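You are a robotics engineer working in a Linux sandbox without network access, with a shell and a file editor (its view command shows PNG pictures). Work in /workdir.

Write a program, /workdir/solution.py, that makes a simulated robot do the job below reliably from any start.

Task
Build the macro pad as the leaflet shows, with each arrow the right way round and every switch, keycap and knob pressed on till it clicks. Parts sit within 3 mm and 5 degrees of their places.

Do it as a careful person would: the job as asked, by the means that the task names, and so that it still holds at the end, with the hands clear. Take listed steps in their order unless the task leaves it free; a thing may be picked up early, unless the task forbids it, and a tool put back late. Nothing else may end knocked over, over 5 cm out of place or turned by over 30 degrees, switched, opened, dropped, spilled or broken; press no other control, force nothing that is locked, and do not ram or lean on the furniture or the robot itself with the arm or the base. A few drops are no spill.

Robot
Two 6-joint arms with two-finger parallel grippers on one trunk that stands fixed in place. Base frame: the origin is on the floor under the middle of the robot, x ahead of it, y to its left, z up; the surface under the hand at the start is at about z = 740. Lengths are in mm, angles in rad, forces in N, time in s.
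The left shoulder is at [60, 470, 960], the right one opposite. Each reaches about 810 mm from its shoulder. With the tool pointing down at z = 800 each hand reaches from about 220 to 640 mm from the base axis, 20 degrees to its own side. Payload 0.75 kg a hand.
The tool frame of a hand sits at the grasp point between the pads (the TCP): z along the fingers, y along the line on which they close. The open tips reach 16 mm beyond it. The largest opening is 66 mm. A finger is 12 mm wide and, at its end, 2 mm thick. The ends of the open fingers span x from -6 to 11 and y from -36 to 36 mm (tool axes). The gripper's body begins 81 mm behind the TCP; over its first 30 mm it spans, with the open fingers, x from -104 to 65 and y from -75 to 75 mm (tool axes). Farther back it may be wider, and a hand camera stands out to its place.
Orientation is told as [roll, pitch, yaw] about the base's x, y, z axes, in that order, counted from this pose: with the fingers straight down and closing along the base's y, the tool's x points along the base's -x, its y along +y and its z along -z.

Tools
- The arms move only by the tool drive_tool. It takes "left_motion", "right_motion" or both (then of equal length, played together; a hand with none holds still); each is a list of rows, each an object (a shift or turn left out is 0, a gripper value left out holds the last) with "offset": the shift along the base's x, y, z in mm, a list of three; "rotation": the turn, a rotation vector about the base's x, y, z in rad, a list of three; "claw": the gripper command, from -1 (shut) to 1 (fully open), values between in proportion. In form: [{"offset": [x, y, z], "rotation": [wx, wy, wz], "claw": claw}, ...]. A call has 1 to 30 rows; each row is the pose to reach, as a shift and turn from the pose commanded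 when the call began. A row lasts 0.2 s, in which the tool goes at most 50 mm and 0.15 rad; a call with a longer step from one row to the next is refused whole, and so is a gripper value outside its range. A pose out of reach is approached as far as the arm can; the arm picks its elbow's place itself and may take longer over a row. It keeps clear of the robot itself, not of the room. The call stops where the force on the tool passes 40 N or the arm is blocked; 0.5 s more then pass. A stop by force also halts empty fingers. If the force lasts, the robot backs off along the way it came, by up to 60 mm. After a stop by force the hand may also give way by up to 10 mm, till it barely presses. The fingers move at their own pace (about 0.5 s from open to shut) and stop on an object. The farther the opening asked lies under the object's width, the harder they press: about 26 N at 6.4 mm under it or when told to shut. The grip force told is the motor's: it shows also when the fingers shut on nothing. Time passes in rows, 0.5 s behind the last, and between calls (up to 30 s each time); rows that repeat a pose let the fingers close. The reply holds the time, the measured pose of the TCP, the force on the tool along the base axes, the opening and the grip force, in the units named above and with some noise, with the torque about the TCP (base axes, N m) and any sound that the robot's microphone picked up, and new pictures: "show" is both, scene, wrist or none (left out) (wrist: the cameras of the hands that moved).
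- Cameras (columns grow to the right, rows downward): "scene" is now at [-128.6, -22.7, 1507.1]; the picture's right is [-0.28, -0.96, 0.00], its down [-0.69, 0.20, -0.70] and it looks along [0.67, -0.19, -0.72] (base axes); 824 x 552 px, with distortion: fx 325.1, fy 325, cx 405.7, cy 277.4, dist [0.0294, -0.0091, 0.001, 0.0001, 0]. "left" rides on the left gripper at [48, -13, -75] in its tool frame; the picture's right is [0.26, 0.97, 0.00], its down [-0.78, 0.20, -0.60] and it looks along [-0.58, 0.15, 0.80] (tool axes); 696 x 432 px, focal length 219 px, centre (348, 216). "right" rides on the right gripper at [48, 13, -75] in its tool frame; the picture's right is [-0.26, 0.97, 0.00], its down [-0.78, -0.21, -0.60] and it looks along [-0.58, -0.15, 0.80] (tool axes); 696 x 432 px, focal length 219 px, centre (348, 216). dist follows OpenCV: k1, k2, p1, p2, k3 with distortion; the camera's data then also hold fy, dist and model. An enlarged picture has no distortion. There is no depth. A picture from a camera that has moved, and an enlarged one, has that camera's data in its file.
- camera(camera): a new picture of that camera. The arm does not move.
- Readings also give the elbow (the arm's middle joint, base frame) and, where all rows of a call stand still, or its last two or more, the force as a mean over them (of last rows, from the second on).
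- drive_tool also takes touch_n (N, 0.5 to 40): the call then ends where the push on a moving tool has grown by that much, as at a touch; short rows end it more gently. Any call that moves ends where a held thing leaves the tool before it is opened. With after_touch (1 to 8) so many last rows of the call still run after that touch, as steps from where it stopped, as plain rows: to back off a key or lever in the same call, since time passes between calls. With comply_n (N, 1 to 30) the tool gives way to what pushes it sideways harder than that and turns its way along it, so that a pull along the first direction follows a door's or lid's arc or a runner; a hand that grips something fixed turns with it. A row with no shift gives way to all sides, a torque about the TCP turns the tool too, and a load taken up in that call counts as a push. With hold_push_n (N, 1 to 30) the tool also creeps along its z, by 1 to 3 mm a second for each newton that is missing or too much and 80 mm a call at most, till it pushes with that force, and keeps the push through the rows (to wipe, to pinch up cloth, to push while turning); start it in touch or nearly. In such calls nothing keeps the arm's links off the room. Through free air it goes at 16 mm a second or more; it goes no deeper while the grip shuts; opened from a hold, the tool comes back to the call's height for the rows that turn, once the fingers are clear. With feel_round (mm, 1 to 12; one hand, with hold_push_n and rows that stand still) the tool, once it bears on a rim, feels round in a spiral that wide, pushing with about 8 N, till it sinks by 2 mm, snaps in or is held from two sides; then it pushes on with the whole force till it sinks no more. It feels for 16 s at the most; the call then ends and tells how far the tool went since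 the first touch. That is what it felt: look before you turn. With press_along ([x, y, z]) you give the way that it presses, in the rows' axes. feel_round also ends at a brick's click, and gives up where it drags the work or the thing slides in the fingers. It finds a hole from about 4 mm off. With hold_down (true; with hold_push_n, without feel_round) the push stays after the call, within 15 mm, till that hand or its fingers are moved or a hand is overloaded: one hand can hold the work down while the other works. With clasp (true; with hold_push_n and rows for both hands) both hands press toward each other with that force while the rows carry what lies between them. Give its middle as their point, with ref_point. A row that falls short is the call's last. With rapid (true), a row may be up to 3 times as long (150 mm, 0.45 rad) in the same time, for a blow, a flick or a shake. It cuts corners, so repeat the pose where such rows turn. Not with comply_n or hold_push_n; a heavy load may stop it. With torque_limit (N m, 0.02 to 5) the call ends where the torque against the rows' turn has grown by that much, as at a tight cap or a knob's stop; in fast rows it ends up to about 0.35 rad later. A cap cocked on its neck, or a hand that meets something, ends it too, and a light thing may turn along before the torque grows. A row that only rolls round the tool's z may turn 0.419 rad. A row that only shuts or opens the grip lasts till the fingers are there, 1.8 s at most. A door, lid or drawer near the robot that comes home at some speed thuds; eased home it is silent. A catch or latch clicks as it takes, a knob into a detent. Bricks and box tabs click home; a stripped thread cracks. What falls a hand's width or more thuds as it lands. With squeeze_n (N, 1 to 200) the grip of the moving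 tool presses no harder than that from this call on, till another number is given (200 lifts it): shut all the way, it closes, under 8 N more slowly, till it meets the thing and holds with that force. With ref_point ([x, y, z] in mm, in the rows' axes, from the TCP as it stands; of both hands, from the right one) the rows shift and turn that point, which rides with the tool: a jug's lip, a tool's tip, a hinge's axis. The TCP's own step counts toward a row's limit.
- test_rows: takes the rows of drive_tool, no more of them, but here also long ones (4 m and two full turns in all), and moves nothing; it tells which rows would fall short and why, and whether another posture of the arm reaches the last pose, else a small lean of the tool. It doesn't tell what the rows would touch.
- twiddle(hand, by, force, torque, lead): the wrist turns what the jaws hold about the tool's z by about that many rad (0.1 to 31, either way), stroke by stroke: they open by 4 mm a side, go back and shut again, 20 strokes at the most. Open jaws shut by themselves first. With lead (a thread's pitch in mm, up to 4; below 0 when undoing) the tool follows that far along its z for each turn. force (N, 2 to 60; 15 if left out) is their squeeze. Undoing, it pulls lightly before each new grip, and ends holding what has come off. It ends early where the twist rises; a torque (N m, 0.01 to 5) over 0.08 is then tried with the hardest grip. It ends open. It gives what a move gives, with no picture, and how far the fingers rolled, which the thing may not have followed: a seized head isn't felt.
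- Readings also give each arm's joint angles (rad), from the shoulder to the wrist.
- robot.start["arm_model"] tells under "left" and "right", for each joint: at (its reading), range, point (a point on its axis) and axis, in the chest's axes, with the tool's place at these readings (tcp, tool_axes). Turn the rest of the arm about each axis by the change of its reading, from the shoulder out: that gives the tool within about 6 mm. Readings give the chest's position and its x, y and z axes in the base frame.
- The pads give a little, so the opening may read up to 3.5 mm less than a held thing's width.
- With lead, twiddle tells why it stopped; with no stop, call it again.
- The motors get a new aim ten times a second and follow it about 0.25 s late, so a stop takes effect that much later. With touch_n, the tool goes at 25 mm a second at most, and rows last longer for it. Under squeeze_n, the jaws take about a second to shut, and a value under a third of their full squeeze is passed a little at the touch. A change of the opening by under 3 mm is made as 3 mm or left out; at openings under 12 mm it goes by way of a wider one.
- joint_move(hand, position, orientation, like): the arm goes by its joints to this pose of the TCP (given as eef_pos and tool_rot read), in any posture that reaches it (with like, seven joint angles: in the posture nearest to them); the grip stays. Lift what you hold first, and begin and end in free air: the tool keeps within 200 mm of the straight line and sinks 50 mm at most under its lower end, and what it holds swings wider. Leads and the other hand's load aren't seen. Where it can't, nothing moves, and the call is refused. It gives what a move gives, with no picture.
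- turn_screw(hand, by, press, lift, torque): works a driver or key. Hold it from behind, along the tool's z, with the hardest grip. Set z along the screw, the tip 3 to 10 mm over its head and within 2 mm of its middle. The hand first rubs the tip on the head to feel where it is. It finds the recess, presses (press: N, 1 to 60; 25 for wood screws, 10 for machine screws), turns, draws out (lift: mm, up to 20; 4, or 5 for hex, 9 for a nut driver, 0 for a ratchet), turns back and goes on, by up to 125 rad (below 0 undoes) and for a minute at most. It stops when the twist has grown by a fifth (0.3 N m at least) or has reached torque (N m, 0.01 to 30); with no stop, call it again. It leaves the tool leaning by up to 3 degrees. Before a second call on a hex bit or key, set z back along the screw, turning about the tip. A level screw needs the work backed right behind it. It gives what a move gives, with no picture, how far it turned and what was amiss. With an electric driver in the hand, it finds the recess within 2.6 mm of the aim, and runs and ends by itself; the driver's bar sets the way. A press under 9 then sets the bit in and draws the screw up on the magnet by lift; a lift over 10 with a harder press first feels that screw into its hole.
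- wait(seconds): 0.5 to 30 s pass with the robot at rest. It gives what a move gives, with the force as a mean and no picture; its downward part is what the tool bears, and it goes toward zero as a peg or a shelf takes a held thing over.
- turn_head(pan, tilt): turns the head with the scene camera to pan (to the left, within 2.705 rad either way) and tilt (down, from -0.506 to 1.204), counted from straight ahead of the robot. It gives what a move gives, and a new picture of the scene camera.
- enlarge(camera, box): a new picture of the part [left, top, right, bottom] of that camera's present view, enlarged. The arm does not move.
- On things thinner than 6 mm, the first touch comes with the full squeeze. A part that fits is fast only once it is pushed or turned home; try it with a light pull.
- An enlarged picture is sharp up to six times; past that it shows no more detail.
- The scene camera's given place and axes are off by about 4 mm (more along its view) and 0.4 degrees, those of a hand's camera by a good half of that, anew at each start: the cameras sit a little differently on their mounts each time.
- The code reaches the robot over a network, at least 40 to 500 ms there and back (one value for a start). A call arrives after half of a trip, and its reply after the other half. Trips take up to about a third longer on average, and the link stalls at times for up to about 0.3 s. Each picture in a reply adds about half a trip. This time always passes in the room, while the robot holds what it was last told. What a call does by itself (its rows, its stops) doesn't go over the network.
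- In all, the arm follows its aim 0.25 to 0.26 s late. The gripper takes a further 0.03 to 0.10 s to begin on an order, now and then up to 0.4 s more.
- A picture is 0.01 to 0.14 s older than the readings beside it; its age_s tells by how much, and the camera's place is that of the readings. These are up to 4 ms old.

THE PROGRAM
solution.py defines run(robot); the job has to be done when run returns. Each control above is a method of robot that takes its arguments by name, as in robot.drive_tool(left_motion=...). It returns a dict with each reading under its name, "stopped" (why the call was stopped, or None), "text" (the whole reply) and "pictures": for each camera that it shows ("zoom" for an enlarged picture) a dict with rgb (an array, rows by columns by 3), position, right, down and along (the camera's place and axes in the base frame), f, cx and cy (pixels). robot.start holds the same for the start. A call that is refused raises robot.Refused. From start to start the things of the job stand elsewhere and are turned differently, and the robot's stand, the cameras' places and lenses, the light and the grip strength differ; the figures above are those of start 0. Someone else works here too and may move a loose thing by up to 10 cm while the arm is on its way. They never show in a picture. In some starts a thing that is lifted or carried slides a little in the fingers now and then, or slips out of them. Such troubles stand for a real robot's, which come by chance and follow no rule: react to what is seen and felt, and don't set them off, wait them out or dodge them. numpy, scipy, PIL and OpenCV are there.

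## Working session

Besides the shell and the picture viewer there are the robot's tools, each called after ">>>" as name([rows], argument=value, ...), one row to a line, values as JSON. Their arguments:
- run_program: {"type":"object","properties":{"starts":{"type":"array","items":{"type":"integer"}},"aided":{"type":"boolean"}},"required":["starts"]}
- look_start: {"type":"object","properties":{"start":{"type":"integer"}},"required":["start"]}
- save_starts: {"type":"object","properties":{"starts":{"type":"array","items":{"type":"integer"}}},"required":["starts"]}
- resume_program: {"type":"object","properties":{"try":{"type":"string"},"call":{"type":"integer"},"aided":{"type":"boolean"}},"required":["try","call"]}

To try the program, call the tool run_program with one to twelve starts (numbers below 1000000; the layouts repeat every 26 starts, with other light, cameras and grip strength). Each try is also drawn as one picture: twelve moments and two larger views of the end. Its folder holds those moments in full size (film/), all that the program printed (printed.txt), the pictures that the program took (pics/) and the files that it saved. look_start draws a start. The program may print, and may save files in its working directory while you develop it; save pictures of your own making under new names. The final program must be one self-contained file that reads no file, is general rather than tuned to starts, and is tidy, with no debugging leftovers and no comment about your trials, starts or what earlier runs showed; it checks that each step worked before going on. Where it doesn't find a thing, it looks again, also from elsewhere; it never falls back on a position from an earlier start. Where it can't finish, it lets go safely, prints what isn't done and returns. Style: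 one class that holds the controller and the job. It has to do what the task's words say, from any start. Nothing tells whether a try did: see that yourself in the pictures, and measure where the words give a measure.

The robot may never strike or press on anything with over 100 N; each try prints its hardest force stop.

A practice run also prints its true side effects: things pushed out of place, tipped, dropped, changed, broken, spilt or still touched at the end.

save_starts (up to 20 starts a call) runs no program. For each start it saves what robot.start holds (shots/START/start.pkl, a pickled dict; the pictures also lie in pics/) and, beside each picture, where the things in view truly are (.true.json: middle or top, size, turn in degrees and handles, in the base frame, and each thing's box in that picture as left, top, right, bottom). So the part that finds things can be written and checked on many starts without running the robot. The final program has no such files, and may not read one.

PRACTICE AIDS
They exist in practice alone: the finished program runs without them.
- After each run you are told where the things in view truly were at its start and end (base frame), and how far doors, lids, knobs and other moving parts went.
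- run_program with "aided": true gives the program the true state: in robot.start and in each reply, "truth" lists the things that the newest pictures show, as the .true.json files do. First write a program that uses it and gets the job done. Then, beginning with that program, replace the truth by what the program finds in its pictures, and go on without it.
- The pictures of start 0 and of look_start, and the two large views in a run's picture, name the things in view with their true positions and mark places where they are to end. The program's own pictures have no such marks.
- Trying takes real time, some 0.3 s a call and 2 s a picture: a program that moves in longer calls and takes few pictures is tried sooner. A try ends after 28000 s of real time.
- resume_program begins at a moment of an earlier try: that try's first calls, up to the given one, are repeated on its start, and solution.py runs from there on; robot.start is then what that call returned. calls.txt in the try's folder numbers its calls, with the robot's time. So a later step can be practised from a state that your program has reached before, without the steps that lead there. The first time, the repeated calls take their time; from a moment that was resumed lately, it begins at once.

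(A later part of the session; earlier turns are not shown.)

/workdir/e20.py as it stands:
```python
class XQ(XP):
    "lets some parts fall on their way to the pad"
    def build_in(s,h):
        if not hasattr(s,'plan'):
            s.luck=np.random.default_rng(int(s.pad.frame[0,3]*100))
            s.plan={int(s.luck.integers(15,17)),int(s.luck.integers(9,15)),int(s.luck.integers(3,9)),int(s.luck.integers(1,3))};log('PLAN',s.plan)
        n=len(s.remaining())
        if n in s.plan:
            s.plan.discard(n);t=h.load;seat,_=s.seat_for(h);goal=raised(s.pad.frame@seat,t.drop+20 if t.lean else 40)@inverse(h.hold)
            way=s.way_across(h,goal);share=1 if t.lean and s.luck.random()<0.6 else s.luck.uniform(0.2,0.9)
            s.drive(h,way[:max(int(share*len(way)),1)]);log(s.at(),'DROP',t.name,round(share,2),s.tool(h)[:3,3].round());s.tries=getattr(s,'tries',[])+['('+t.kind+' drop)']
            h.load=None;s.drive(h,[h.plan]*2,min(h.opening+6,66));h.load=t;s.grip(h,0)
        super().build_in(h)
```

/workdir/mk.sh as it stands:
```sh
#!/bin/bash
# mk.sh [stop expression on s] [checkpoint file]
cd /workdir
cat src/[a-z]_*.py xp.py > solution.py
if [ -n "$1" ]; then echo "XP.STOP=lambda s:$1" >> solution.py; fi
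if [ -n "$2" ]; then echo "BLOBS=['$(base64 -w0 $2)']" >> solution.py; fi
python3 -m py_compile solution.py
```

```bash
cd /workdir && cat src/m_core.py
```

```text
# ---------------------------------------------------------------- the controller and the job

STIFFNESS = np.array([45.0, 260.0, 230.0, 13.0, 120.0, 10.0]) * 1000
SAG = np.array([0.0, 0.018, 0.014, 0.025, 0.0, 0.0])
FRICTION = np.array([0.0015, 0.007, 0.007, 0.0015, 0.004, 0.0025])
LOAD_FRICTION = np.array([0.0, 0.007, 0.001, 0.0, 0.0, 0.0])
ARM_DOUBT = np.array([0.012, 0.02, 0.02, 0.04, 0.04, 0.07, 0.01, 0.01, 1.2])
HEAD_DOUBT = np.array([4, 4, 4, 0.007, 0.007, 0.007])
SIGHT_DOUBT = np.diag(np.array([0.35, 0.35, 0.35, 0.004, 0.004, 0.002]) ** 2)
HOLD_DOUBT, SLIDE_DOUBT = np.array([1.0, 0.4, 0.5, 0.015, 0.03, 0.015]), np.array([3.0, 0.5, 3.0, 0.04, 0.2, 0.1])
STRAY_DOUBT = np.diag(np.array([1.5, 1.5, 1.5, 0.03, 0.03, 0.03]) ** 2)
SLIDING_FORCE = 2.0


class Mishap(Exception):
    """A step did not work out; the robot takes a fresh look and plans anew."""


class MacroPadBuilder:
    def __init__(self, robot):
        self.robot, self.chance, self.snapped = robot, np.random.default_rng(0), False
        self.errors, self.doubt, self.things = np.zeros(0), np.zeros((0, 0)), []
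        self.clutter, self.front, self.station = np.zeros(BENCH_CELLS, np.float32), None, None
        self.fixtures, self.met = np.zeros(BENCH_CELLS, bool), set()
        self.overview, self.failed_grasps, self.last_places, self.upset = None, [], {}, set()
        start = robot.start
        chest = pose(start["chest position"], turn_of(np.array(start["chest axes"]).T))
        self.head = Record(name="scene", slot=self.new_slot(HEAD_DOUBT))
        self.hands = [Record(name=name, arm=arm_of(start["arm_model"][name], chest), slot=self.new_slot(ARM_DOUBT),
                             lag=np.zeros(6), slip=np.zeros(6), load=None, parked=False) for name in ("left", "right")]
        self.read(start)
        for hand in self.hands:
            hand.lens = view_of(start["pictures"][hand.name])
            hand.told_mount = hand.mount = inverse(hand.reading) @ hand.lens.frame
        self.pad = self.new_thing("case", "case", case_shape(), None)
        self.board = self.new_thing("board", "board", board_shape(), flat(0, 0, CASE_FLOOR))
        self.plate = self.new_thing("plate", "plate", plate_shape(), flat(0, 0, BOARD_TOP))
        switches = [self.new_thing("switch", "switch", switch_shape(), flat(*spot, BOARD_TOP)) for spot in KEY_SPOTS]
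        caps = [self.new_thing(colour, "cap", cap_shape(colour), flat(*spot, CAP_SEAT))
                for colour, spot in zip(CAP_MARKS, KEY_SPOTS)]
        knobs = [self.new_thing(colour, "knob", knob_shape(), flat(*spot, KNOB_SEAT)) for colour, spot in KNOB_SPOTS.items()]
        for cap in caps:
            cap.symmetry = 4 if CAP_MARKS[cap.name] in ("dot", "square") else 1
        self.steps = [[self.board], [self.plate], switches, caps[1::3], caps[::3] + caps[2::3], knobs]

    # ------------------------------------------------------------ what the robot believes

    def new_slot(self, deviations):
        slot = slice(len(self.errors), len(self.errors) + len(deviations))
        self.errors, self.doubt = np.pad(self.errors, (0, len(deviations))), np.pad(self.doubt, (0, len(deviations)))
        self.doubt[slot, slot] = np.diag(np.square(deviations))
        return slot

    def new_thing(self, name, sort, shape, seat):
        thing = Record(name=name, kind=sort, shape=shape, seat=seat, frame=None, checked=False, standing=False,
                       seated=False, presses=0, misses=[], slot=self.new_slot(np.ones(6)), **KINDS[sort])
        self.things.append(thing)
        return thing

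    def believe(self, thing, frame, deviations):
        thing.frame, thing.checked = frame, False
        self.doubt[thing.slot, :] = self.doubt[:, thing.slot] = 0
        self.loosen(thing, deviations)

    def loosen(self, thing, deviations):
        self.doubt[thing.slot, thing.slot] += np.diag(np.square(deviations))

    def read(self, reply):
        for hand in self.hands:
            turn = Rotation.from_euler("xyz", reply[hand.name + "_tool_rot"]).as_rotvec()
            hand.reading = pose(reply[hand.name + "_eef_pos"], turn) @ DOWNWARD
            hand.angles = solve(hand.arm, hand.reading)
            hand.opening = reply[hand.name + "_opening"]
            hand.force = np.array(reply[hand.name + "_contact_force"])
            hand.joints = list(reply[hand.name + "_joint angles"])
        return self.listen(reply)

    def listen(self, reply):
        self.snapped |= any("heard" in line and "snap" in line for line in reply["text"].splitlines())
        return reply

    def joint_effect(self, hand, angles):
        """How the arm's errors (six offsets, two sags under its weight, the hand's length) bend its joints."""
        effect = np.eye(6, 9)
        effect[[1, 2], [6, 7]] = chain(hand.arm, angles)[1][2, 1:3] / 500
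        return effect

    def true_tool(self, hand, angles):
        """Where the tool truly is at these joint readings, and how that depends on the arm's errors."""
        effect, errors = self.joint_effect(hand, angles), self.errors[hand.slot]
        tool, slopes = chain(hand.arm, angles + effect @ errors)
        slopes = slopes @ effect
        slopes[:3, 8] = tool[:3, 2]
        return tool @ flat(0, 0, errors[8]), slopes

    def tool(self, hand):
        return self.true_tool(hand, hand.angles)[0]

    def angles_for(self, hand, tool):
        errors = self.errors[hand.slot]
        angles = solve(hand.arm, tool @ flat(0, 0, -errors[8]))
        return angles - self.joint_effect(hand, angles) @ errors

    def place_view(self, view):
        """Gives a view its camera's true pose and that pose's dependence on the errors."""
        if view.eye is self.head:
            view.frame, view.slopes = moved(view.told, self.errors[self.head.slot]), np.eye(6)
        else:
            view.tool, slopes = self.true_tool(view.eye, solve(view.eye.arm, view.told @ inverse(view.eye.told_mount)))
            view.frame = view.tool @ view.eye.mount
            view.slopes = lever(view.frame[:3, 3] - view.tool[:3, 3]) @ slopes

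    def sight_slopes(self, view, thing):
        slopes = np.zeros((6, len(self.errors)))
        slopes[:, thing.slot] = np.eye(6)
        slopes[:, view.eye.slot] = -lever(thing.frame[:3, 3] - view.frame[:3, 3]) @ view.slopes
        return slopes

    def sight_doubt(self, view, thing):
        slopes, depth = self.sight_slopes(view, thing), 0.004 * np.r_[thing.frame[:3, 3] - view.frame[:3, 3], 0, 0, 0]
        return slopes @ self.doubt @ slopes.T + SIGHT_DOUBT + np.outer(depth, depth)

    def learn(self, view, thing, found):
        """Iterated Kalman update of the cameras' errors and of all poses with one sighting."""
        seen, total = inverse(view.frame) @ found.frame, np.zeros(len(self.errors))
        for _ in range(3):
            slopes = self.sight_slopes(view, thing)
            mix = np.eye(6) + found.firmness @ self.sight_doubt(view, thing)
            gain = self.doubt @ slopes.T @ np.linalg.inv(mix)
            step = gain @ (found.firmness @ (gap(thing.frame, view.frame @ seen) + slopes @ total) + found.pull) - total
            total += step
            self.errors += step
            for other in self.things:
                if other.frame is not None:
                    other.frame = moved(other.frame, step[other.slot])
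            self.place_view(view)
        self.doubt -= gain @ found.firmness @ slopes @ self.doubt
        self.doubt = (self.doubt + self.doubt.T) / 2
        thing.frame = view.frame @ seen

    # ------------------------------------------------------------ looking

    def view_from(self, hand):
        """What a hand's camera would see now, without the picture."""
        view = Record(eye=hand, told=hand.reading @ hand.told_mount, f=hand.lens.f, middle=hand.lens.middle)
        self.place_view(view)
        return view

    def enlarged(self, eye, box):
        return view_of(self.listen(self.robot.enlarge(camera=eye.name, box=box))["pictures"]["zoom"])

    def look(self, hand, points, margin):
        """An enlarged picture of a hand's camera that takes in these points with a margin (mm)."""
        camera = self.view_from(hand)
        size = np.array(hand.lens.rgb.shape[1::-1])
        pixels = np.clip(project(camera, points), 0, size)
        border = margin * camera.f / norm(np.mean(points, 0) - camera.frame[:3, 3])
        half = size / 2 * np.clip(np.max((np.ptp(pixels, axis=0) + 2 * border) / size), 1 / 6, 0.99)
        middle = np.clip((pixels.min(0) + pixels.max(0)) / 2, half, size - half)
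        box = np.rint(np.r_[middle - half, middle + half]).astype(int).tolist()
        view = self.enlarged(hand, box)
        view.eye, view.told = hand, view.frame
        self.place_view(view)
        view.screens = placed(finger_solids(hand.opening, 0.8), view.tool)
        return view

    def find_fingers(self, hand):
        """Measures where the hand's camera sits, from the open fingertips in its picture."""
        shape = fingertips_shape(hand.opening)
        view = self.look(hand, apply(self.tool(hand), shape.corners), 5)
        view.frame, view.screens = hand.mount, []
        starts = search(view, shape, [flat(0, 0, z) for z in (-4, 0, 4)], 45, coarse=2)
        found = max((fit([view], shape, start, [4, 4, 4, 0.005, 0.005, 0.005]) for start in starts),
                    key=lambda result: result.score)
        if found.score > 0.55:
            hand.mount = inverse(found.frame) @ hand.mount
        return found.score > 0.55

    def match_in(self, view, shape, frame, doubt):
        """The best fit of a shape near a pose that is known within a covariance."""
        deviations = np.sqrt(np.diag(doubt))
        scale = view.f / norm(frame[:3, 3] - view.frame[:3, 3])
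        reach = min(3 * norm(deviations[:3]) * scale, 240)
        radius = norm(shape.corners).max()
        step = max(7 / (radius * scale), 0.04)
        turns = step * np.arange(-int(min(2.5 * deviations[5], 0.8) / step), int(min(2.5 * deviations[5], 0.8) / step) + 1)
        starts = [frame]
        if reach > 12 or len(turns) > 1:
            starts += search(view, shape, [moved(frame, np.r_[0, 0, 0, 0, 0, turn]) for turn in turns], reach,
                             coarse=3 if scale * radius > 45 else 2)
        results = [fit([view], shape, start, 2 * doubt, (18, 9, 5, 3), frame) for start in starts]
        return max(results, key=lambda result: result.score)

    def screened(self, view, thing, place):
        """The view, with the other things near a place as screens."""
        others = [other for other in self.lying(thing) if norm(other.frame[:3, 3] - place) < 130]
        screens = [solid for other in others for solid in placed(other.shape.solids, other.frame)]
        return Record(**{**vars(view), "screens": view.screens + screens})

    @staticmethod
    def misses_at(thing, frame):
        """How often a close look has failed to confirm a thing at about this place."""
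        return sum(norm(place - frame[:2, 3]) < 12 for place in thing.misses)

    def confirms(self, found, thing, frame):
        doubts = self.misses_at(thing, frame) + 1.5 * (tilt_of(frame) > 0.5)
        return found.score >= thing.near_score - 0.05 * min(doubts, 2)

    def locate(self, view, thing):
        """Looks for a thing where it is believed to be, and learns from what the view shows of it."""
        screened = self.screened(view, thing, thing.frame[:3, 3])
        found = self.match_in(screened, thing.shape, thing.frame, self.sight_doubt(view, thing))
        if thing.kind == "cap" and thing.symmetry == 1:
            thing.frame = thing.frame @ self.arrow_turn(screened, thing, found.frame)
            found = self.match_in(screened, thing.shape, thing.frame, self.sight_doubt(view, thing))
        if not self.confirms(found, thing, thing.frame):
            return False
        self.learn(view, thing, found)
        thing.misses = [place for place in thing.misses if norm(place - thing.frame[:2, 3]) >= 12]
        return True

    @staticmethod
    def arrow_turn(view, cap, frame):
        """The quarter turn that lays the model's arrow on the arrow that is seen."""
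        return max((flat(0, 0, 0, quarter * np.pi / 2) for quarter in range(4)),
                   key=lambda turn: fit([view], cap.shape, frame @ turn, [0.3, 0.3, 0.3, 0.01, 0.01, 0.02], (4,)).score)

    def sight(self, hand, thing):
        """Looks closely at a thing that may have shifted a little."""
        self.loosen(thing, [2.2, 2.2, 0, 0, 0, 0.02 if not thing.lean else 0.06])
        margin = 2.5 * np.sqrt(np.trace(self.sight_doubt(self.view_from(hand), thing)[:3, :3]))
        view = self.look(hand, apply(thing.frame, thing.shape.corners), margin)
        if hand.load is not None:
            view.screens += placed(hand.load.shape.solids, view.tool @ hand.hold)
        if not self.locate(view, thing):
            thing.misses.append(thing.frame[:2, 3])
            raise Mishap(f"the {thing.name} is not where it was")

    def see_load(self, hand):
        """Measures how a part sits in the fingers: as it was taken, unless it has slid. Tells if it could."""
        thing = hand.load
        view = self.look(hand, apply(self.tool(hand) @ hand.hold, thing.shape.corners), 8)
        start = view.tool @ hand.first_hold
        spread = lever(start[:3, 3] - apply(view.tool, (3, 0, 13))) @ np.kron(np.eye(2), view.tool[:3, :3])
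        firm, slid = (self.match_in(view, thing.shape, start, spread @ np.diag(doubt ** 2) @ spread.T)
                      for doubt in (HOLD_DOUBT, SLIDE_DOUBT))
        found = slid if slid.score > firm.score + 0.06 else firm
        if found.score < 0.75 * thing.near_score:
            return False
        hand.hold = inverse(view.tool) @ found.frame
        if found is slid:
            hand.first_hold = hand.hold
        return True

    def look_down(self, place, distance, margin, ways=(-UP,)):
        """An enlarged picture of a place along one of some ways, by the hand that can take it best, if any safely can."""
        options = []
        for hand, farther in itertools.product(self.hands, (0, 45)):
            tools = SLANTED_TOOLS[SLANTS[:, 2] == 0]
            cameras = tools @ hand.mount
            tools = shifted(tools, place - apply_each(cameras, [(distance + farther) * UP])[:, 0])
            crowd = crowding(tools, 66, self.lying(), np.where(self.clutter > 90, 300, self.clutter))
            cost = strain(hand.arm, tools) + crowd + OUT_OF_REACH * (crowd > 9) + farther / 15 \
                - 12 * np.max(ways @ cameras[:, :3, 2].T, 0)
            options.append(Record(cost=cost.min(), hand=hand, tool=tools[cost.argmin()]))
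        best = min(options, key=lambda option: option.cost)
        if best.cost > OUT_OF_REACH / 2:
            return None
        self.fly(best.hand, best.tool, 66)
        return self.look(best.hand, np.array([place]), margin)

    def small_parts(self):
        """The small parts whose poses are known, built in or not, with these poses."""
< truncated lines 276-283 >
...ce, and the likeliest ways in which it shows a small part that is not yet known."""
        view, levels = self.look_down(place, 165, 30, ways), [TABLE]
        if view is None:
            return [], []
        if self.beside_pad(place, 25):
            self.loosen(self.pad, [1, 1, 0, 0, 0, 0.01])
            self.locate(view, self.pad)
            view.known, view.cues = apply(self.pad.frame, edge_points(view, self.pad.shape, self.pad.frame, 3.0).local), {}
            levels.append(TABLE + self.plate.seat[2, 3] + self.plate.boxes[0, [2, 5]].sum())
        view = self.screened(view, thing, place)
        taken = np.reshape([middle_of(*known) for known in self.small_parts()], (-1, 3))
        return [view], [found for found in fit_stray(view, thing, place, levels)
                        if np.all(norm(taken - middle_of(thing, found.frame)) > 8) and found.frame[2, 3] < TABLE + 60][:4]

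    def inspect(self, thing, place):
        """Finds out how a small part lies at a place, if it is there; unless it stands upright, from two sides."""
        def support(found):
            found.fits = [self.match_in(view, thing.shape, found.frame, STRAY_DOUBT) for view in views]
            return sum(map(evidence, found.fits)) * (1.3 if found.resting else 1)

        thing.frame, tries = None, self.misses_at(thing, pose(place))
        thing.misses.append(place[:2])
        views, sightings = self.spot(thing, place, [unit(apply(flat(0, 0, 0, 2.4 * tries), (0.5 * (tries > 0), 0, -1)))])
        if not sightings:
            return False
        best = sightings[0]
        if best.resting and not self.astray(Record(lean=thing.lean, frame=best.frame)):
            if best.score < thing.near_score - 0.03 * min(tries, 2):
                return False
            self.believe(thing, flat(*best.frame[:2, 3], TABLE, yaw_of(best.frame)), [2, 2, 0.2, 0.002, 0.002, 0.1])
        elif best.score > 0.33:
            ways = unit(np.outer((1, -1), unit(best.frame[:3, 2] * [1, 1, 0] + 1e-6)) - UP)
            views, sightings = map(list.__add__, (views, sightings), self.spot(thing, middle_of(thing, best.frame), ways))
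            best = max(sightings, key=support)
            if np.mean([found.score * (found.count > 60) for found in best.fits]) < 0.42 - 0.02 * min(tries, 2):
                return False
            self.believe(thing, best.frame, [2, 2, 0.5, 0.04, 0.04, 0.08] if best.resting else [3, 3, 3, 0.1, 0.1, 0.1])
            for view in views:
                self.place_view(view)
                self.locate(view, thing)
        thing.checked = thing.frame is not None
        thing.misses = thing.misses[:len(thing.misses) - thing.checked]
        return thing.checked

    def unlikelihood(self, thing, place):
        """Grows with each vain look at a place, and where the bench held other clutter before the thing was moved."""
        return self.misses_at(thing, pose(place)) + 4 * (self.fixtures[bench_cells(place)] and thing.name in self.met)

    def follow_leads(self, view, thing, near):
        """Inspects the patches of a small part's colour that a view shows, on the bench or on the pad."""
        bench = bench_map(view, TABLE + 8)
        known = covered(view, bench.height, [apply(frame, other.shape.corners) for other, frame in self.small_parts()])
        leads = []
        for place, merit in stray_leads(bench, thing, known | (self.clutter > 40), near):
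            above = on_level(view, project(view, place), TABLE + CASE_RIM + 6)
            place = above if self.beside_pad(above, 9) else place
            leads.append((merit / (1 + 2 * self.unlikelihood(thing, place)), place))
        return any(self.inspect(thing, place) for _, place in sorted(leads, key=lambda lead: -lead[0])[:3])

    def search_for(self, thing, everywhere):
        """Looks for a missing thing in the head's last view, and then all over the bench and the pad from close by."""
        near = self.last_places.get(thing.name, np.array([450.0, 0.0, TABLE]))
        if thing.lean and self.follow_leads(self.overview, thing, near) or not everywhere:
            return
        for post in sorted(itertools.product((380, 620), (-330, -120, 120, 330), [TABLE]), key=lambda post: norm(post - near)):
            view = self.look_down(np.array(post), 300, 115)
            if view:
                self.find_things(view)
                if thing.frame is not None or thing.lean and self.follow_leads(view, thing, near):
                    return
        if thing.lean and self.pad.frame is not None:
            for place in apply(self.pad.frame, list(itertools.product((-48, -16, 16, 48), (-16, 16), [CASE_RIM + 8]))):
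                if self.inspect(thing, place):
                    return

    def scene_view(self):
        """The whole bench from the head, put together from six enlarged pictures."""
        whole = view_of(self.read(self.robot.turn_head(pan=0.0, tilt=0.85))["pictures"]["scene"])
        size = np.array(whole.rgb.shape[1::-1]) / 6
        middle = project(whole, (500, 0, TABLE))
        corners = [middle + (size - 4) * (column, row) for column in (-1.5, -0.5, 0.5) for row in (-1, 0)]
        boxes = [np.rint(np.r_[corner - 2, corner - 2 + size]).astype(int).tolist() for corner in corners]
        view = stitched([self.enlarged(self.head, box) for box in boxes])
        view.eye, view.told = self.head, view.frame
        self.place_view(view)
        return view

    def adopt(self, view, things, sightings):
        """Takes the best sightings as the places of things that look alike."""
        def merit(found):
            return found.score - 0.04 * max(self.unlikelihood(thing, found.frame[:3, 3]) for thing in things)

        sightings = sorted((found for found in sightings if merit(found) >= things[0].far_score), key=merit, reverse=True)
        seen_from = inverse(view.frame)
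        for thing, found in zip(things, sightings):
            perched = thing.kind in ("board", "plate")
            found.frame = view.frame @ seen_from @ found.frame
            if perched:
                self.believe(thing, found.frame, [30, 30, 8, 0.3, 0.3, 0.3])
            else:
                self.believe(thing, flat(*found.frame[:2, 3], TABLE, yaw_of(found.frame)), [30, 30, 0.2, 0.002, 0.002, 0.1])
            self.learn(view, thing, found)
            self.loosen(thing, np.multiply(perched, [0, 0, 3, 0.04, 0.04, 0]))

    def find_things(self, view):
        """Searches a view for all things whose place is not known: the large ones from the top down, then the rest."""
        for thing in self.missing()[::-1]:
            if not thing.lean:
                bench = bench_map(view, TABLE + 10)
                self.adopt(view, [thing], distinct(fit_large(self.screened(view, thing, place), thing, place, yaw)
                                                   for place, yaw in large_leads(bench, thing)))
        bench = bench_map(view, TABLE + 10)
        for name in dict.fromkeys(thing.name for thing in self.missing() if thing.lean):
            alike = [thing for thing in self.missing() if thing.name == name]
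            known = covered(view, bench.height, [apply(thing.frame, thing.shape.corners) for thing in self.lying()])
            self.adopt(view, alike, distinct(fit_small(self.screened(view, alike[0], place), alike[0], place, merit)
                                             for place, merit in small_leads(bench, alike[0], known)))

    def survey(self, just_seen=()):
        """Clears the view, forgets where things were and finds them anew."""
        for hand in self.hands:
            self.park(hand)
        view = self.overview = self.scene_view()
        for thing in self.lying(*just_seen):
            thing.frame = None
        self.find_things(view)
        bodies = [apply(thing.frame, thing.shape.corners) for thing in self.lying()]
        self.clutter = clutter_of(bench_map(view, TABLE), covered(view, TABLE, bodies), view.frame[:3, 3])
        if self.front is None and bodies:
            self.front = np.concatenate(bodies)[:, 0].min() - 6

    # ------------------------------------------------------------ moving

    def command(self, hand):
        """The pose to ask for so that the joints come to their planned angles in spite of weight and friction."""
        levers = -chain(hand.arm, hand.plan)[1][2] / 500
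        friction = hand.slip * (FRICTION + LOAD_FRICTION * np.abs(levers))
        return chain(hand.arm, hand.plan - SAG * levers + friction + hand.lag)[0]

    def reset_aim(self, hand):
        """Sets the commanded pose outright, since rows only tell changes to it."""
        hand.plan = hand.angles
        hand.aim = self.command(hand)
        turn = Rotation.from_matrix((hand.aim @ DOWNWARD)[:3, :3]).as_euler("xyz")
        try:
            self.read(self.robot.joint_move(hand=hand.name, position=hand.aim[:3, 3].tolist(), orientation=turn.tolist(),
                                            like=hand.joints))
        except self.robot.Refused:
            hand.aim = hand.reading

    def drive(self, hand, stops, opening=None, pace=38.0, **options):
        """Leads a hand through postures (joint angles), in rows of at most `pace` mm."""
        aims = []
        for stop in stops:
            last = hand.plan
            speeds = np.array([chain(hand.arm, last + share * (stop - last))[1] @ (stop - last) for share in (0, 0.5, 1)])
            count = int(max(norm(speeds[:, :3]).max() / pace, norm(speeds[:, 3:]).max() / 0.115)) + 1
            for hand.plan in np.linspace(last, stop, count + 1)[1:]:
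                hand.slip = np.clip(hand.slip + (stop - last) / count / 0.001, -1, 1)
                aims.append(self.command(hand))
        while aims:
            origin, rows = hand.aim, []
            while aims and len(rows) < 30 and (not rows or norm(rows[-1]["rotation"]) < 1.6):
                step = gap(hand.aim, aims[0])
                excess = max(norm(step[:3]) / 49, norm(step[3:]) / 0.145)
                hand.aim = aims.pop(0) if excess <= 1 else moved(hand.aim, step / np.ceil(excess))
                step = gap(origin, hand.aim)
                rows.append({"offset": step[:3].tolist(), "rotation": step[3:].tolist()})
            if opening is not None:
                rows[0]["claw"] = opening / 33 - 1
            reply = self.read(self.robot.drive_tool(**{hand.name + "_motion": rows}, **options))
            if hand.load is not None:
                self.last_places[hand.load.name] = self.tool(hand)[:3, 3]
            if reply["stopped"]:
                hand.plan, hand.aim, hand.lag = hand.angles, hand.reading, np.zeros(6)
                raise Mishap(reply["stopped"])
            if hand.load is not None and not self.holds(hand):
                hand.plan = solve(hand.arm, hand.aim) if aims else hand.plan
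                raise Mishap(f"the {hand.load.name} has slipped out")

    @staticmethod
    def holds(hand):
        return hand.opening > 0.85 * hand.load.least

    def travel(self, hand, *tools, opening=None):
        stops = [self.angles_for(hand, tool) for tool in tools]
        self.drive(hand, stops + stops[-1:] * 2, opening)

    def grip(self, hand, opening, **options):
        self.drive(hand, [hand.plan] * 3, opening, **options)

    def bearing(self, hand, tool, force):
        """The posture to aim for so that the tool, held back at this pose, exerts a force."""
        angles = self.angles_for(hand, tool)
        return angles + np.asarray(force, float) @ chain(hand.arm, angles)[1][:3] / STIFFNESS

    def way_down(self, hand, goal, height):
        """Postures that come down on a pose so that every joint slides the same way each time."""
        target = self.angles_for(hand, goal)
        above = self.angles_for(hand, raised(goal, height)) - target
        slack = np.where(above < -0.001, -1, 1) * np.maximum([0.002, 0, 0.007, 0.003, 0, 0.003] - np.abs(above), 0)
        return [target + share * (above + slack) for share in (1, 1, 0.55, 0.2, 0, 0, 0)]

    def learn_lag(self, hand, share):
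        hand.lag = np.clip(hand.lag + share * np.clip(hand.plan - hand.angles, -0.012, 0.012), -0.012, 0.012)

    def settle(self, hand, goal, within, tries, height=12.0):
        """Comes down on a pose again and again, learning how the joints trail, until the tool is near enough:
        across the fingers' line, along it and in height."""
        axes = np.array([np.cross(goal[:3, 1], UP), goal[:3, 1], UP])
        for _ in range(tries):
            self.drive(hand, self.way_down(hand, goal, height))
            error = gap(goal, self.tool(hand))
            if norm((axes @ error[:3] / within)[:2]) < 1 and abs(error[2]) < within[2] and norm(error[3:]) < 0.015:
                return
            self.learn_lag(hand, 0.6)
        if norm(error[:2]) > 4.5 or abs(error[2]) > 9:
            raise Mishap("the hand does not get to its place")

    def headroom(self, hand, tool):
        """How far a pose has to be raised so that the hand and its load pass over everything on the bench."""
        points = hand_points(hand.opening)
        if hand.load is not None:
            points = np.r_[points, apply(hand.hold, hand.load.shape.corners)]
        points = apply(tool, points)
        tops = np.clip(cv2.dilate(self.clutter, disc(16))[bench_cells(points)] + 22, 50, 115)
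        return max((TABLE + tops - points[:, 2]).max(), 0)

    def way_across(self, hand, goal):
        """Postures that lead from over the hand's place to over a goal."""
        here = self.true_tool(hand, hand.plan)[0]
        step = gap(here, goal)
        if norm(step[:2]) < 12 and norm(step[3:]) < 0.15:
            return []
        start, end = (self.angles_for(hand, raised(tool, self.headroom(hand, tool))) for tool in (here, goal))
        count = 2 + int(max(norm(step[:3]) / 60, np.abs(end - start).max() / 0.45))
        tools = [self.true_tool(hand, angles)[0] for angles in np.linspace(start, end, count)]
        lifts = maximum_filter1d([self.headroom(hand, tool) for tool in tools], 3)
        return [self.angles_for(hand, raised(tool, lift)) for tool, lift in zip(tools, lifts)]

    def park(self, hand):
        """Takes a hand to its own side, out of the head's view and the other hand's way."""
        if not hand.parked:
            goal = flat(270, 0.92 * hand.arm.shoulder[1], 1020) @ DOWNWARD
            self.drive(hand, self.way_across(hand, goal) + [self.angles_for(hand, goal)])
            hand.parked = True

    def fly(self, hand, goal, opening=None):
        """Takes a hand over everything on the bench to a pose in free air."""
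        self.park(self.hands[hand is self.hands[0]])
        hand.parked, hand.lag = False, 0.6 * hand.lag
        self.drive(hand, self.way_across(hand, goal) + self.way_down(hand, goal, 10), opening)
        error = gap(goal, self.tool(hand))
        if norm(error[:3]) > 18 or norm(error[3:]) > 0.12:
            raise Mishap("the arm has fallen short")
        self.learn_lag(hand, 0.4)
```

```bash
cd /workdir && ./mk.sh && cat e20.py >> solution.py && python3 -m py_compile solution.py && sed -n 272,286p src/m_core.py && cat src/n_plan.py
```

```text
        return self.look(best.hand, np.array([place]), margin)

    def small_parts(self):
        """The small parts whose poses are known, built in or not, with these poses."""
        return [(thing, self.pad.frame @ thing.seat if thing.seated else thing.frame) for thing in self.things
                if thing.lean and (thing.frame is not None or thing.seated and self.pad.frame is not None)]

    def beside_pad(self, place, distance):
        return self.pad.frame is not None and distance_to(apply(inverse(self.pad.frame), place), self.pad.boxes) < distance

    def spot(self, thing, place, ways):
        """A close view of a place, and the likeliest ways in which it shows a small part that is not yet known."""
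        view, levels = self.look_down(place, 165, 30, ways), [TABLE]
        if view is None:
            return [], []

    # ------------------------------------------------------------ planning

    def lying(self, *but):
        """The things that lie at a known place; the pad stands for all that is built into it."""
        return [thing for thing in self.things if thing.frame is not None and thing not in but]

    def missing(self):
        return [thing for thing in self.things if thing.frame is None and not thing.seated and not thing.standing
                and not any(thing is hand.load for hand in self.hands)]

    def remaining(self):
        return [thing for step in self.steps for thing in step if not thing.seated]

    def reach_costs(self, grasps, frames, lean=0.0):
        """Cost of each grasp on a part at each of some poses; indexed by pose, hand, place of the grasp and tilt."""
        tools = frames[:, None, None] @ grasps
        return np.stack([strain(hand.arm, tools, lean) for hand in self.hands], 1) + (TILTS / 0.42) ** 2

    def hindrance(self, thing, tools, opening):
        """What speaks against grasps on a part where it lies: too little room, or that such a grasp has failed."""
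        cost = crowding(tools, opening, self.lying(thing), self.clutter)
        for failed in self.failed_grasps:
            cost = cost + 4 * np.exp(-np.sum(((tools - failed) / (0.4, 0.4, 0.4, 20)) ** 2, (-1, -2)))
        return cost

    def pick_costs(self, thing):
        cost = self.reach_costs(thing.grasps, thing.frame[None])[0] + OUT_OF_REACH * (tilt_of(thing.frame) > (0.3 if thing.lean else 1))
        return cost + self.hindrance(thing, thing.frame @ thing.grasps, min(thing.width + 11, 66))

    def opening_for(self, thing, tool, width):
        """How wide to open for a grasp: the wider the safer, as far as there is room."""
        openings = np.minimum(width + np.array([18, 14, 11]), 66)
        costs = [crowding(tool, opening, self.lying(thing), self.clutter) for opening in openings]
        return openings[np.argmin(np.add(costs, (0, 0.5, 1)))]

    def way_of(self, thing, costs, total, stop=None):
        """The cheapest hand and grasp of a table of costs; `stop` is where the thing is put down on the bench."""
        side, place, tilt = np.unravel_index(costs.argmin(), costs.shape)
        return Record(cost=total, hand=self.hands[side], grasp=thing.grasps[place, tilt], width=thing.width, stop=stop, rough=False)

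    def seat_costs(self, thing, seats, crowd=0.0):
        """Like reach_costs, for a part that may be turned onto its seat in any way that looks the same."""
        cost = self.reach_costs(thing.grasps, seats, thing.lean) * (1.5 if thing.lean else 1) + crowd
        return cost.min(2, keepdims=True) if thing.symmetry > 1 else cost

    def neighbour_costs(self, thing, tools, later=False):
        """How near the fingers come to the caps and knobs on the pad: now, or once all the others are on."""
        others = [Record(frame=self.pad.frame @ other.seat, boxes=other.boxes) for other in self.things
                  if other.kind in ("cap", "knob") and other is not thing and (other.seated or later and other.kind == thing.kind)]
        return crowding(tools, thing.width + 1, others + self.lying(thing, self.pad), self.clutter)

    def onward_costs(self, thing, later=False):
        seat = self.pad.frame @ thing.seat
        return self.seat_costs(thing, seat[None], self.neighbour_costs(thing, seat @ thing.grasps, later))[0]

    def direct_way(self, thing, onward):
        """The best hand and grasp to take a part with, given what each grasp costs where the part is to go."""
        cost = self.pick_costs(thing) + onward
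        return self.way_of(thing, cost, cost.min())

    def free_spots(self, thing, keep_clear=()):
        """Poses on the bench that have room for a thing, and how tight each is."""
        room = room_map(self.lying(thing) + list(keep_clear), self.clutter, self.front)
        places = bench_points(np.argwhere(room[::4, ::4] > 14) * 4, TABLE)
        places = places[places[:, 0] < 580]
        places = places[self.chance.integers(len(places), size=2500 if thing.lean else 9000)]
        spots = level_frames(places, self.chance.uniform(-np.pi, np.pi, len(places)))
        spare = room[bench_cells(apply_each(spots, footprint(thing.boxes)))].min(1)
        return spots[spare > 9][:1200], np.maximum((26 - spare[spare > 9][:1200]) / 7, 0) ** 2

    def free_spot(self, hand):
        """The pose in which a hand can best leave what it holds on the bench, as upright as it can turn it."""
        thing, rests = hand.load, []
        points = np.r_[apply(hand.hold, thing.shape.corners), hand_points(hand.opening) + 1.5 * UP]
        for tool in TILTED_TOOLS:
            tool = flat(0, 0, 0, -yaw_of(tool @ hand.hold)) @ tool
            rests.append(moved(tool, -np.r_[middle_of(thing, tool @ hand.hold)[:2], apply(tool, points)[:, 2].min()]))
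        spots, tightness = self.free_spots(thing)
        tools = spots[:, None] @ np.array(rests)
        tilts = np.array([tilt_of(tool @ hand.hold) for tool in rests])
        distance = norm(spots[:, :2, 3] - hand.arm.shoulder[:2])
        cost = strain(hand.arm, tools) + RIGHTING * tilts + (tightness + ((distance - 460) / 70) ** 2)[:, None]
        best = np.argsort(cost, None)[:80]
        tools = tools.reshape(-1, 4, 4)[best]
        cost = cost.ravel()[best] + crowding(tools, hand.opening + 6, self.lying(), self.clutter)
        if len(cost) == 0 or cost.min() >= OUT_OF_REACH:
            raise Mishap(f"there is no room for the {thing.name}")
        return tools[cost.argmin()] @ hand.hold

    def rough_way(self, thing):
        """The best grip from any side on the middle or the top of a small part that has toppled or is hard to get at."""
        widths = np.ptp(SLANTED_TOOLS[:, :3, 1] @ apply(thing.frame, thing.shape.corners).T, axis=1)
        upright = (thing.frame[:3, 2] @ SLANTED_TOOLS[:, :3, :3] @ TILTED_TOOLS[:, 2, :3].T).max(1)
        slant_costs = norm(SLANTS[:, 1:] / (0.55, 0.22)) ** 2 + np.maximum(widths - thing.width, 0) / 1.5 \
            + RIGHTING * np.arccos(np.minimum(upright + 0.02, 1))
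        tips = apply_each(SLANTED_TOOLS, hand_points(thing.width + 14))[..., 2].min(1)
        middle, ways = middle_of(thing, thing.frame), []
        for share in (0, 0.35, 0.7):
            lifts = np.maximum(share * thing.boxes[0, 2], TABLE + 1.2 - middle[2] - tips)
            tools = shifted(SLANTED_TOOLS, middle + np.outer(lifts, UP))
            costs = np.array([strain(hand.arm, tools) for hand in self.hands]) + slant_costs + 3 * share
            near = costs.min(0) < costs.min() + 40
            costs[:, near] += self.hindrance(thing, tools[near], thing.width + 14)
            side, best = np.unravel_index((costs + OUT_OF_REACH * ~near).argmin(), costs.shape)
            ways.append(Record(cost=costs[side, best] + DETOUR, hand=self.hands[side], width=widths[best],
                               grasp=inverse(thing.frame) @ tools[best], stop=None, rough=True))
        return min(ways, key=lambda way: way.cost)

    def way_round(self, thing, onward, keep_clear=()):
        """The best free spot to put a part down on, so that it can be taken anew from there."""
        spots, tightness = self.free_spots(thing, keep_clear)
        if len(spots) == 0:
            return Record(cost=OUT_OF_REACH)
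        there = self.reach_costs(thing.grasps, spots)
        first = there + self.pick_costs(thing)
        cost = first.min((1, 2, 3)) + (there + onward).min((1, 2, 3)) + tightness \
            + norm(spots[:, :3, 3] - thing.frame[:3, 3]) / 400
        best = cost.argmin()
        return self.way_of(thing, first[best], cost[best] + DETOUR, spots[best])

    @staticmethod
    def astray(thing):
        """Whether a small part lies otherwise than upright on the bench."""
        return thing.lean > 0 and (tilt_of(thing.frame) > 0.2 or thing.frame[2, 3] > TABLE + 7)

    def next_part(self, parts):
        """Of some parts, one that is astray, or else easy to build in now, the sooner if the others would crowd it."""
        def urgency(thing):
            now, later = (min(self.direct_way(thing, self.onward_costs(thing, later)).cost, 20) for later in (False, True))
            return now - 3 * (later - now) - 100 * self.astray(thing)

        return next((thing for thing in parts if thing.standing), None) or min(parts, key=urgency)

    def best_way(self, thing, onward, keep_clear=()):
        """The cheapest of the ways to bring a part nearer to its seat."""
        ways = [] if keep_clear else [self.direct_way(thing, onward)]
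        if keep_clear or ways[0].cost > DETOUR + onward.min() + 1:
            ways.append(self.way_round(thing, onward, keep_clear))
            if thing.lean:
                ways.append(self.rough_way(thing))
                ways[-1].cost += min(onward.min(), 50) + 4
        return min(ways, key=lambda way: way.cost)

    def passage(self, stations):
        """The poses that the pad slides through on its way to each of some stations."""
        start, turns = self.pad.frame, wrap(np.arctan2(stations[:, 1, 0], stations[:, 0, 0]) - yaw_of(self.pad.frame))
        return [level_frames(start[:3, 3] + share * (stations[:, :3, 3] - start[:3, 3]), yaw_of(start) + share * turns)
                for share in np.linspace(0, 1, 9)]

    def in_the_way(self, stations):
        """For each station and each loose thing: whether the pad would come too near it, there or on its way."""
        loose, passage = self.lying(self.pad), self.passage(stations)
        near = np.zeros((len(stations), len(loose)), bool)
        for index, thing in enumerate(loose):
            points = apply(thing.frame, footprint(thing.boxes)) * [1, 1, 0] + TABLE * UP
            clear = [distance_to((points - frames[:, None, :3, 3]) @ frames[:, :3, :3], self.pad.boxes[:2]).min(1)
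                     for frames in passage]
            near[:, index] = np.min(clear, 0) < np.minimum(clear[0] - 1, 14)
        return loose, near

    def station_costs(self, stations):
        """What it would cost to build in the remaining parts with the pad at each of these poses."""
        loose, near = self.in_the_way(stations)
        total = np.zeros(len(stations))
        for thing in self.remaining():
            onward = self.seat_costs(thing, stations @ thing.seat)
            by_detour = onward.min((1, 2, 3)) + DETOUR * (1 if thing.lean else 3) + 2
            if thing.frame is None:
                total += by_detour
                continue
            picks = np.minimum(self.pick_costs(thing), OUT_OF_REACH)
            blocks = near[:, loose.index(thing)]
            direct = np.where(blocks, OUT_OF_REACH, (onward + picks).min((1, 2, 3)) - picks.min())
            total += np.minimum(direct, by_detour) + blocks * (1 if thing.lean else OUT_OF_REACH)
        return total

    def slide_costs(self, stations):
        """Cost of each grasp for sliding the pad to each of some stations."""
        on_the_way = np.max([self.reach_costs(self.pad.grasps, frames) for frames in self.passage(stations)], 0)
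        at_the_end = crowding(stations[:, None, None] @ self.pad.grasps, self.pad.width + 8, [], self.clutter)
        off_centre = norm(self.pad.grasps[:, np.abs(TILTS).argmin(), :2, 3])[:, None] / 15
        return self.pick_costs(self.pad) + on_the_way + at_the_end[:, None] + off_centre

    def best_station(self):
        """Where to slide the pad so that the arms can build comfortably, and how to hold it for that."""
        room, outline = room_map([], self.clutter, self.front), footprint(self.pad.boxes[:2])
        places = np.c_[self.chance.uniform((300, -300), (540, 300), (9000, 2)), np.full(9000, TABLE)]
        yaws = self.chance.uniform(-np.pi, np.pi, len(places))
        for _ in range(2):
            stations = level_frames(places, yaws)
            spare = [room[bench_cells(apply_each(frames, outline))].min(1)
                     for frames in self.passage(stations)]
            stations = stations[(np.min(spare, 0) >= np.minimum(spare[0] - 2, 10)) & (spare[-1] > 10)][:1200]
            if len(stations) == 0:
                return Record(cost=np.inf)
            cost = self.station_costs(stations)
            stations, cost = stations[np.argsort(cost)[:120]], np.sort(cost)[:120]
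            slides = self.slide_costs(stations)
            cost += slides.min((1, 2, 3))
            seeds = np.repeat(stations[np.argsort(cost)[:20]], 20, 0)
            scatter = self.chance.normal(size=(len(seeds), 3)) * (np.arange(len(seeds)) % 20 > 0)[:, None]
            places, yaws = seeds[:, :3, 3] + scatter * [8, 8, 0], np.arctan2(seeds[:, 1, 0], seeds[:, 0, 0]) + 0.12 * scatter[:, 2]
        best = cost.argmin()
        return self.way_of(self.pad, slides[best], cost[best] + DETOUR, stations[best])
```

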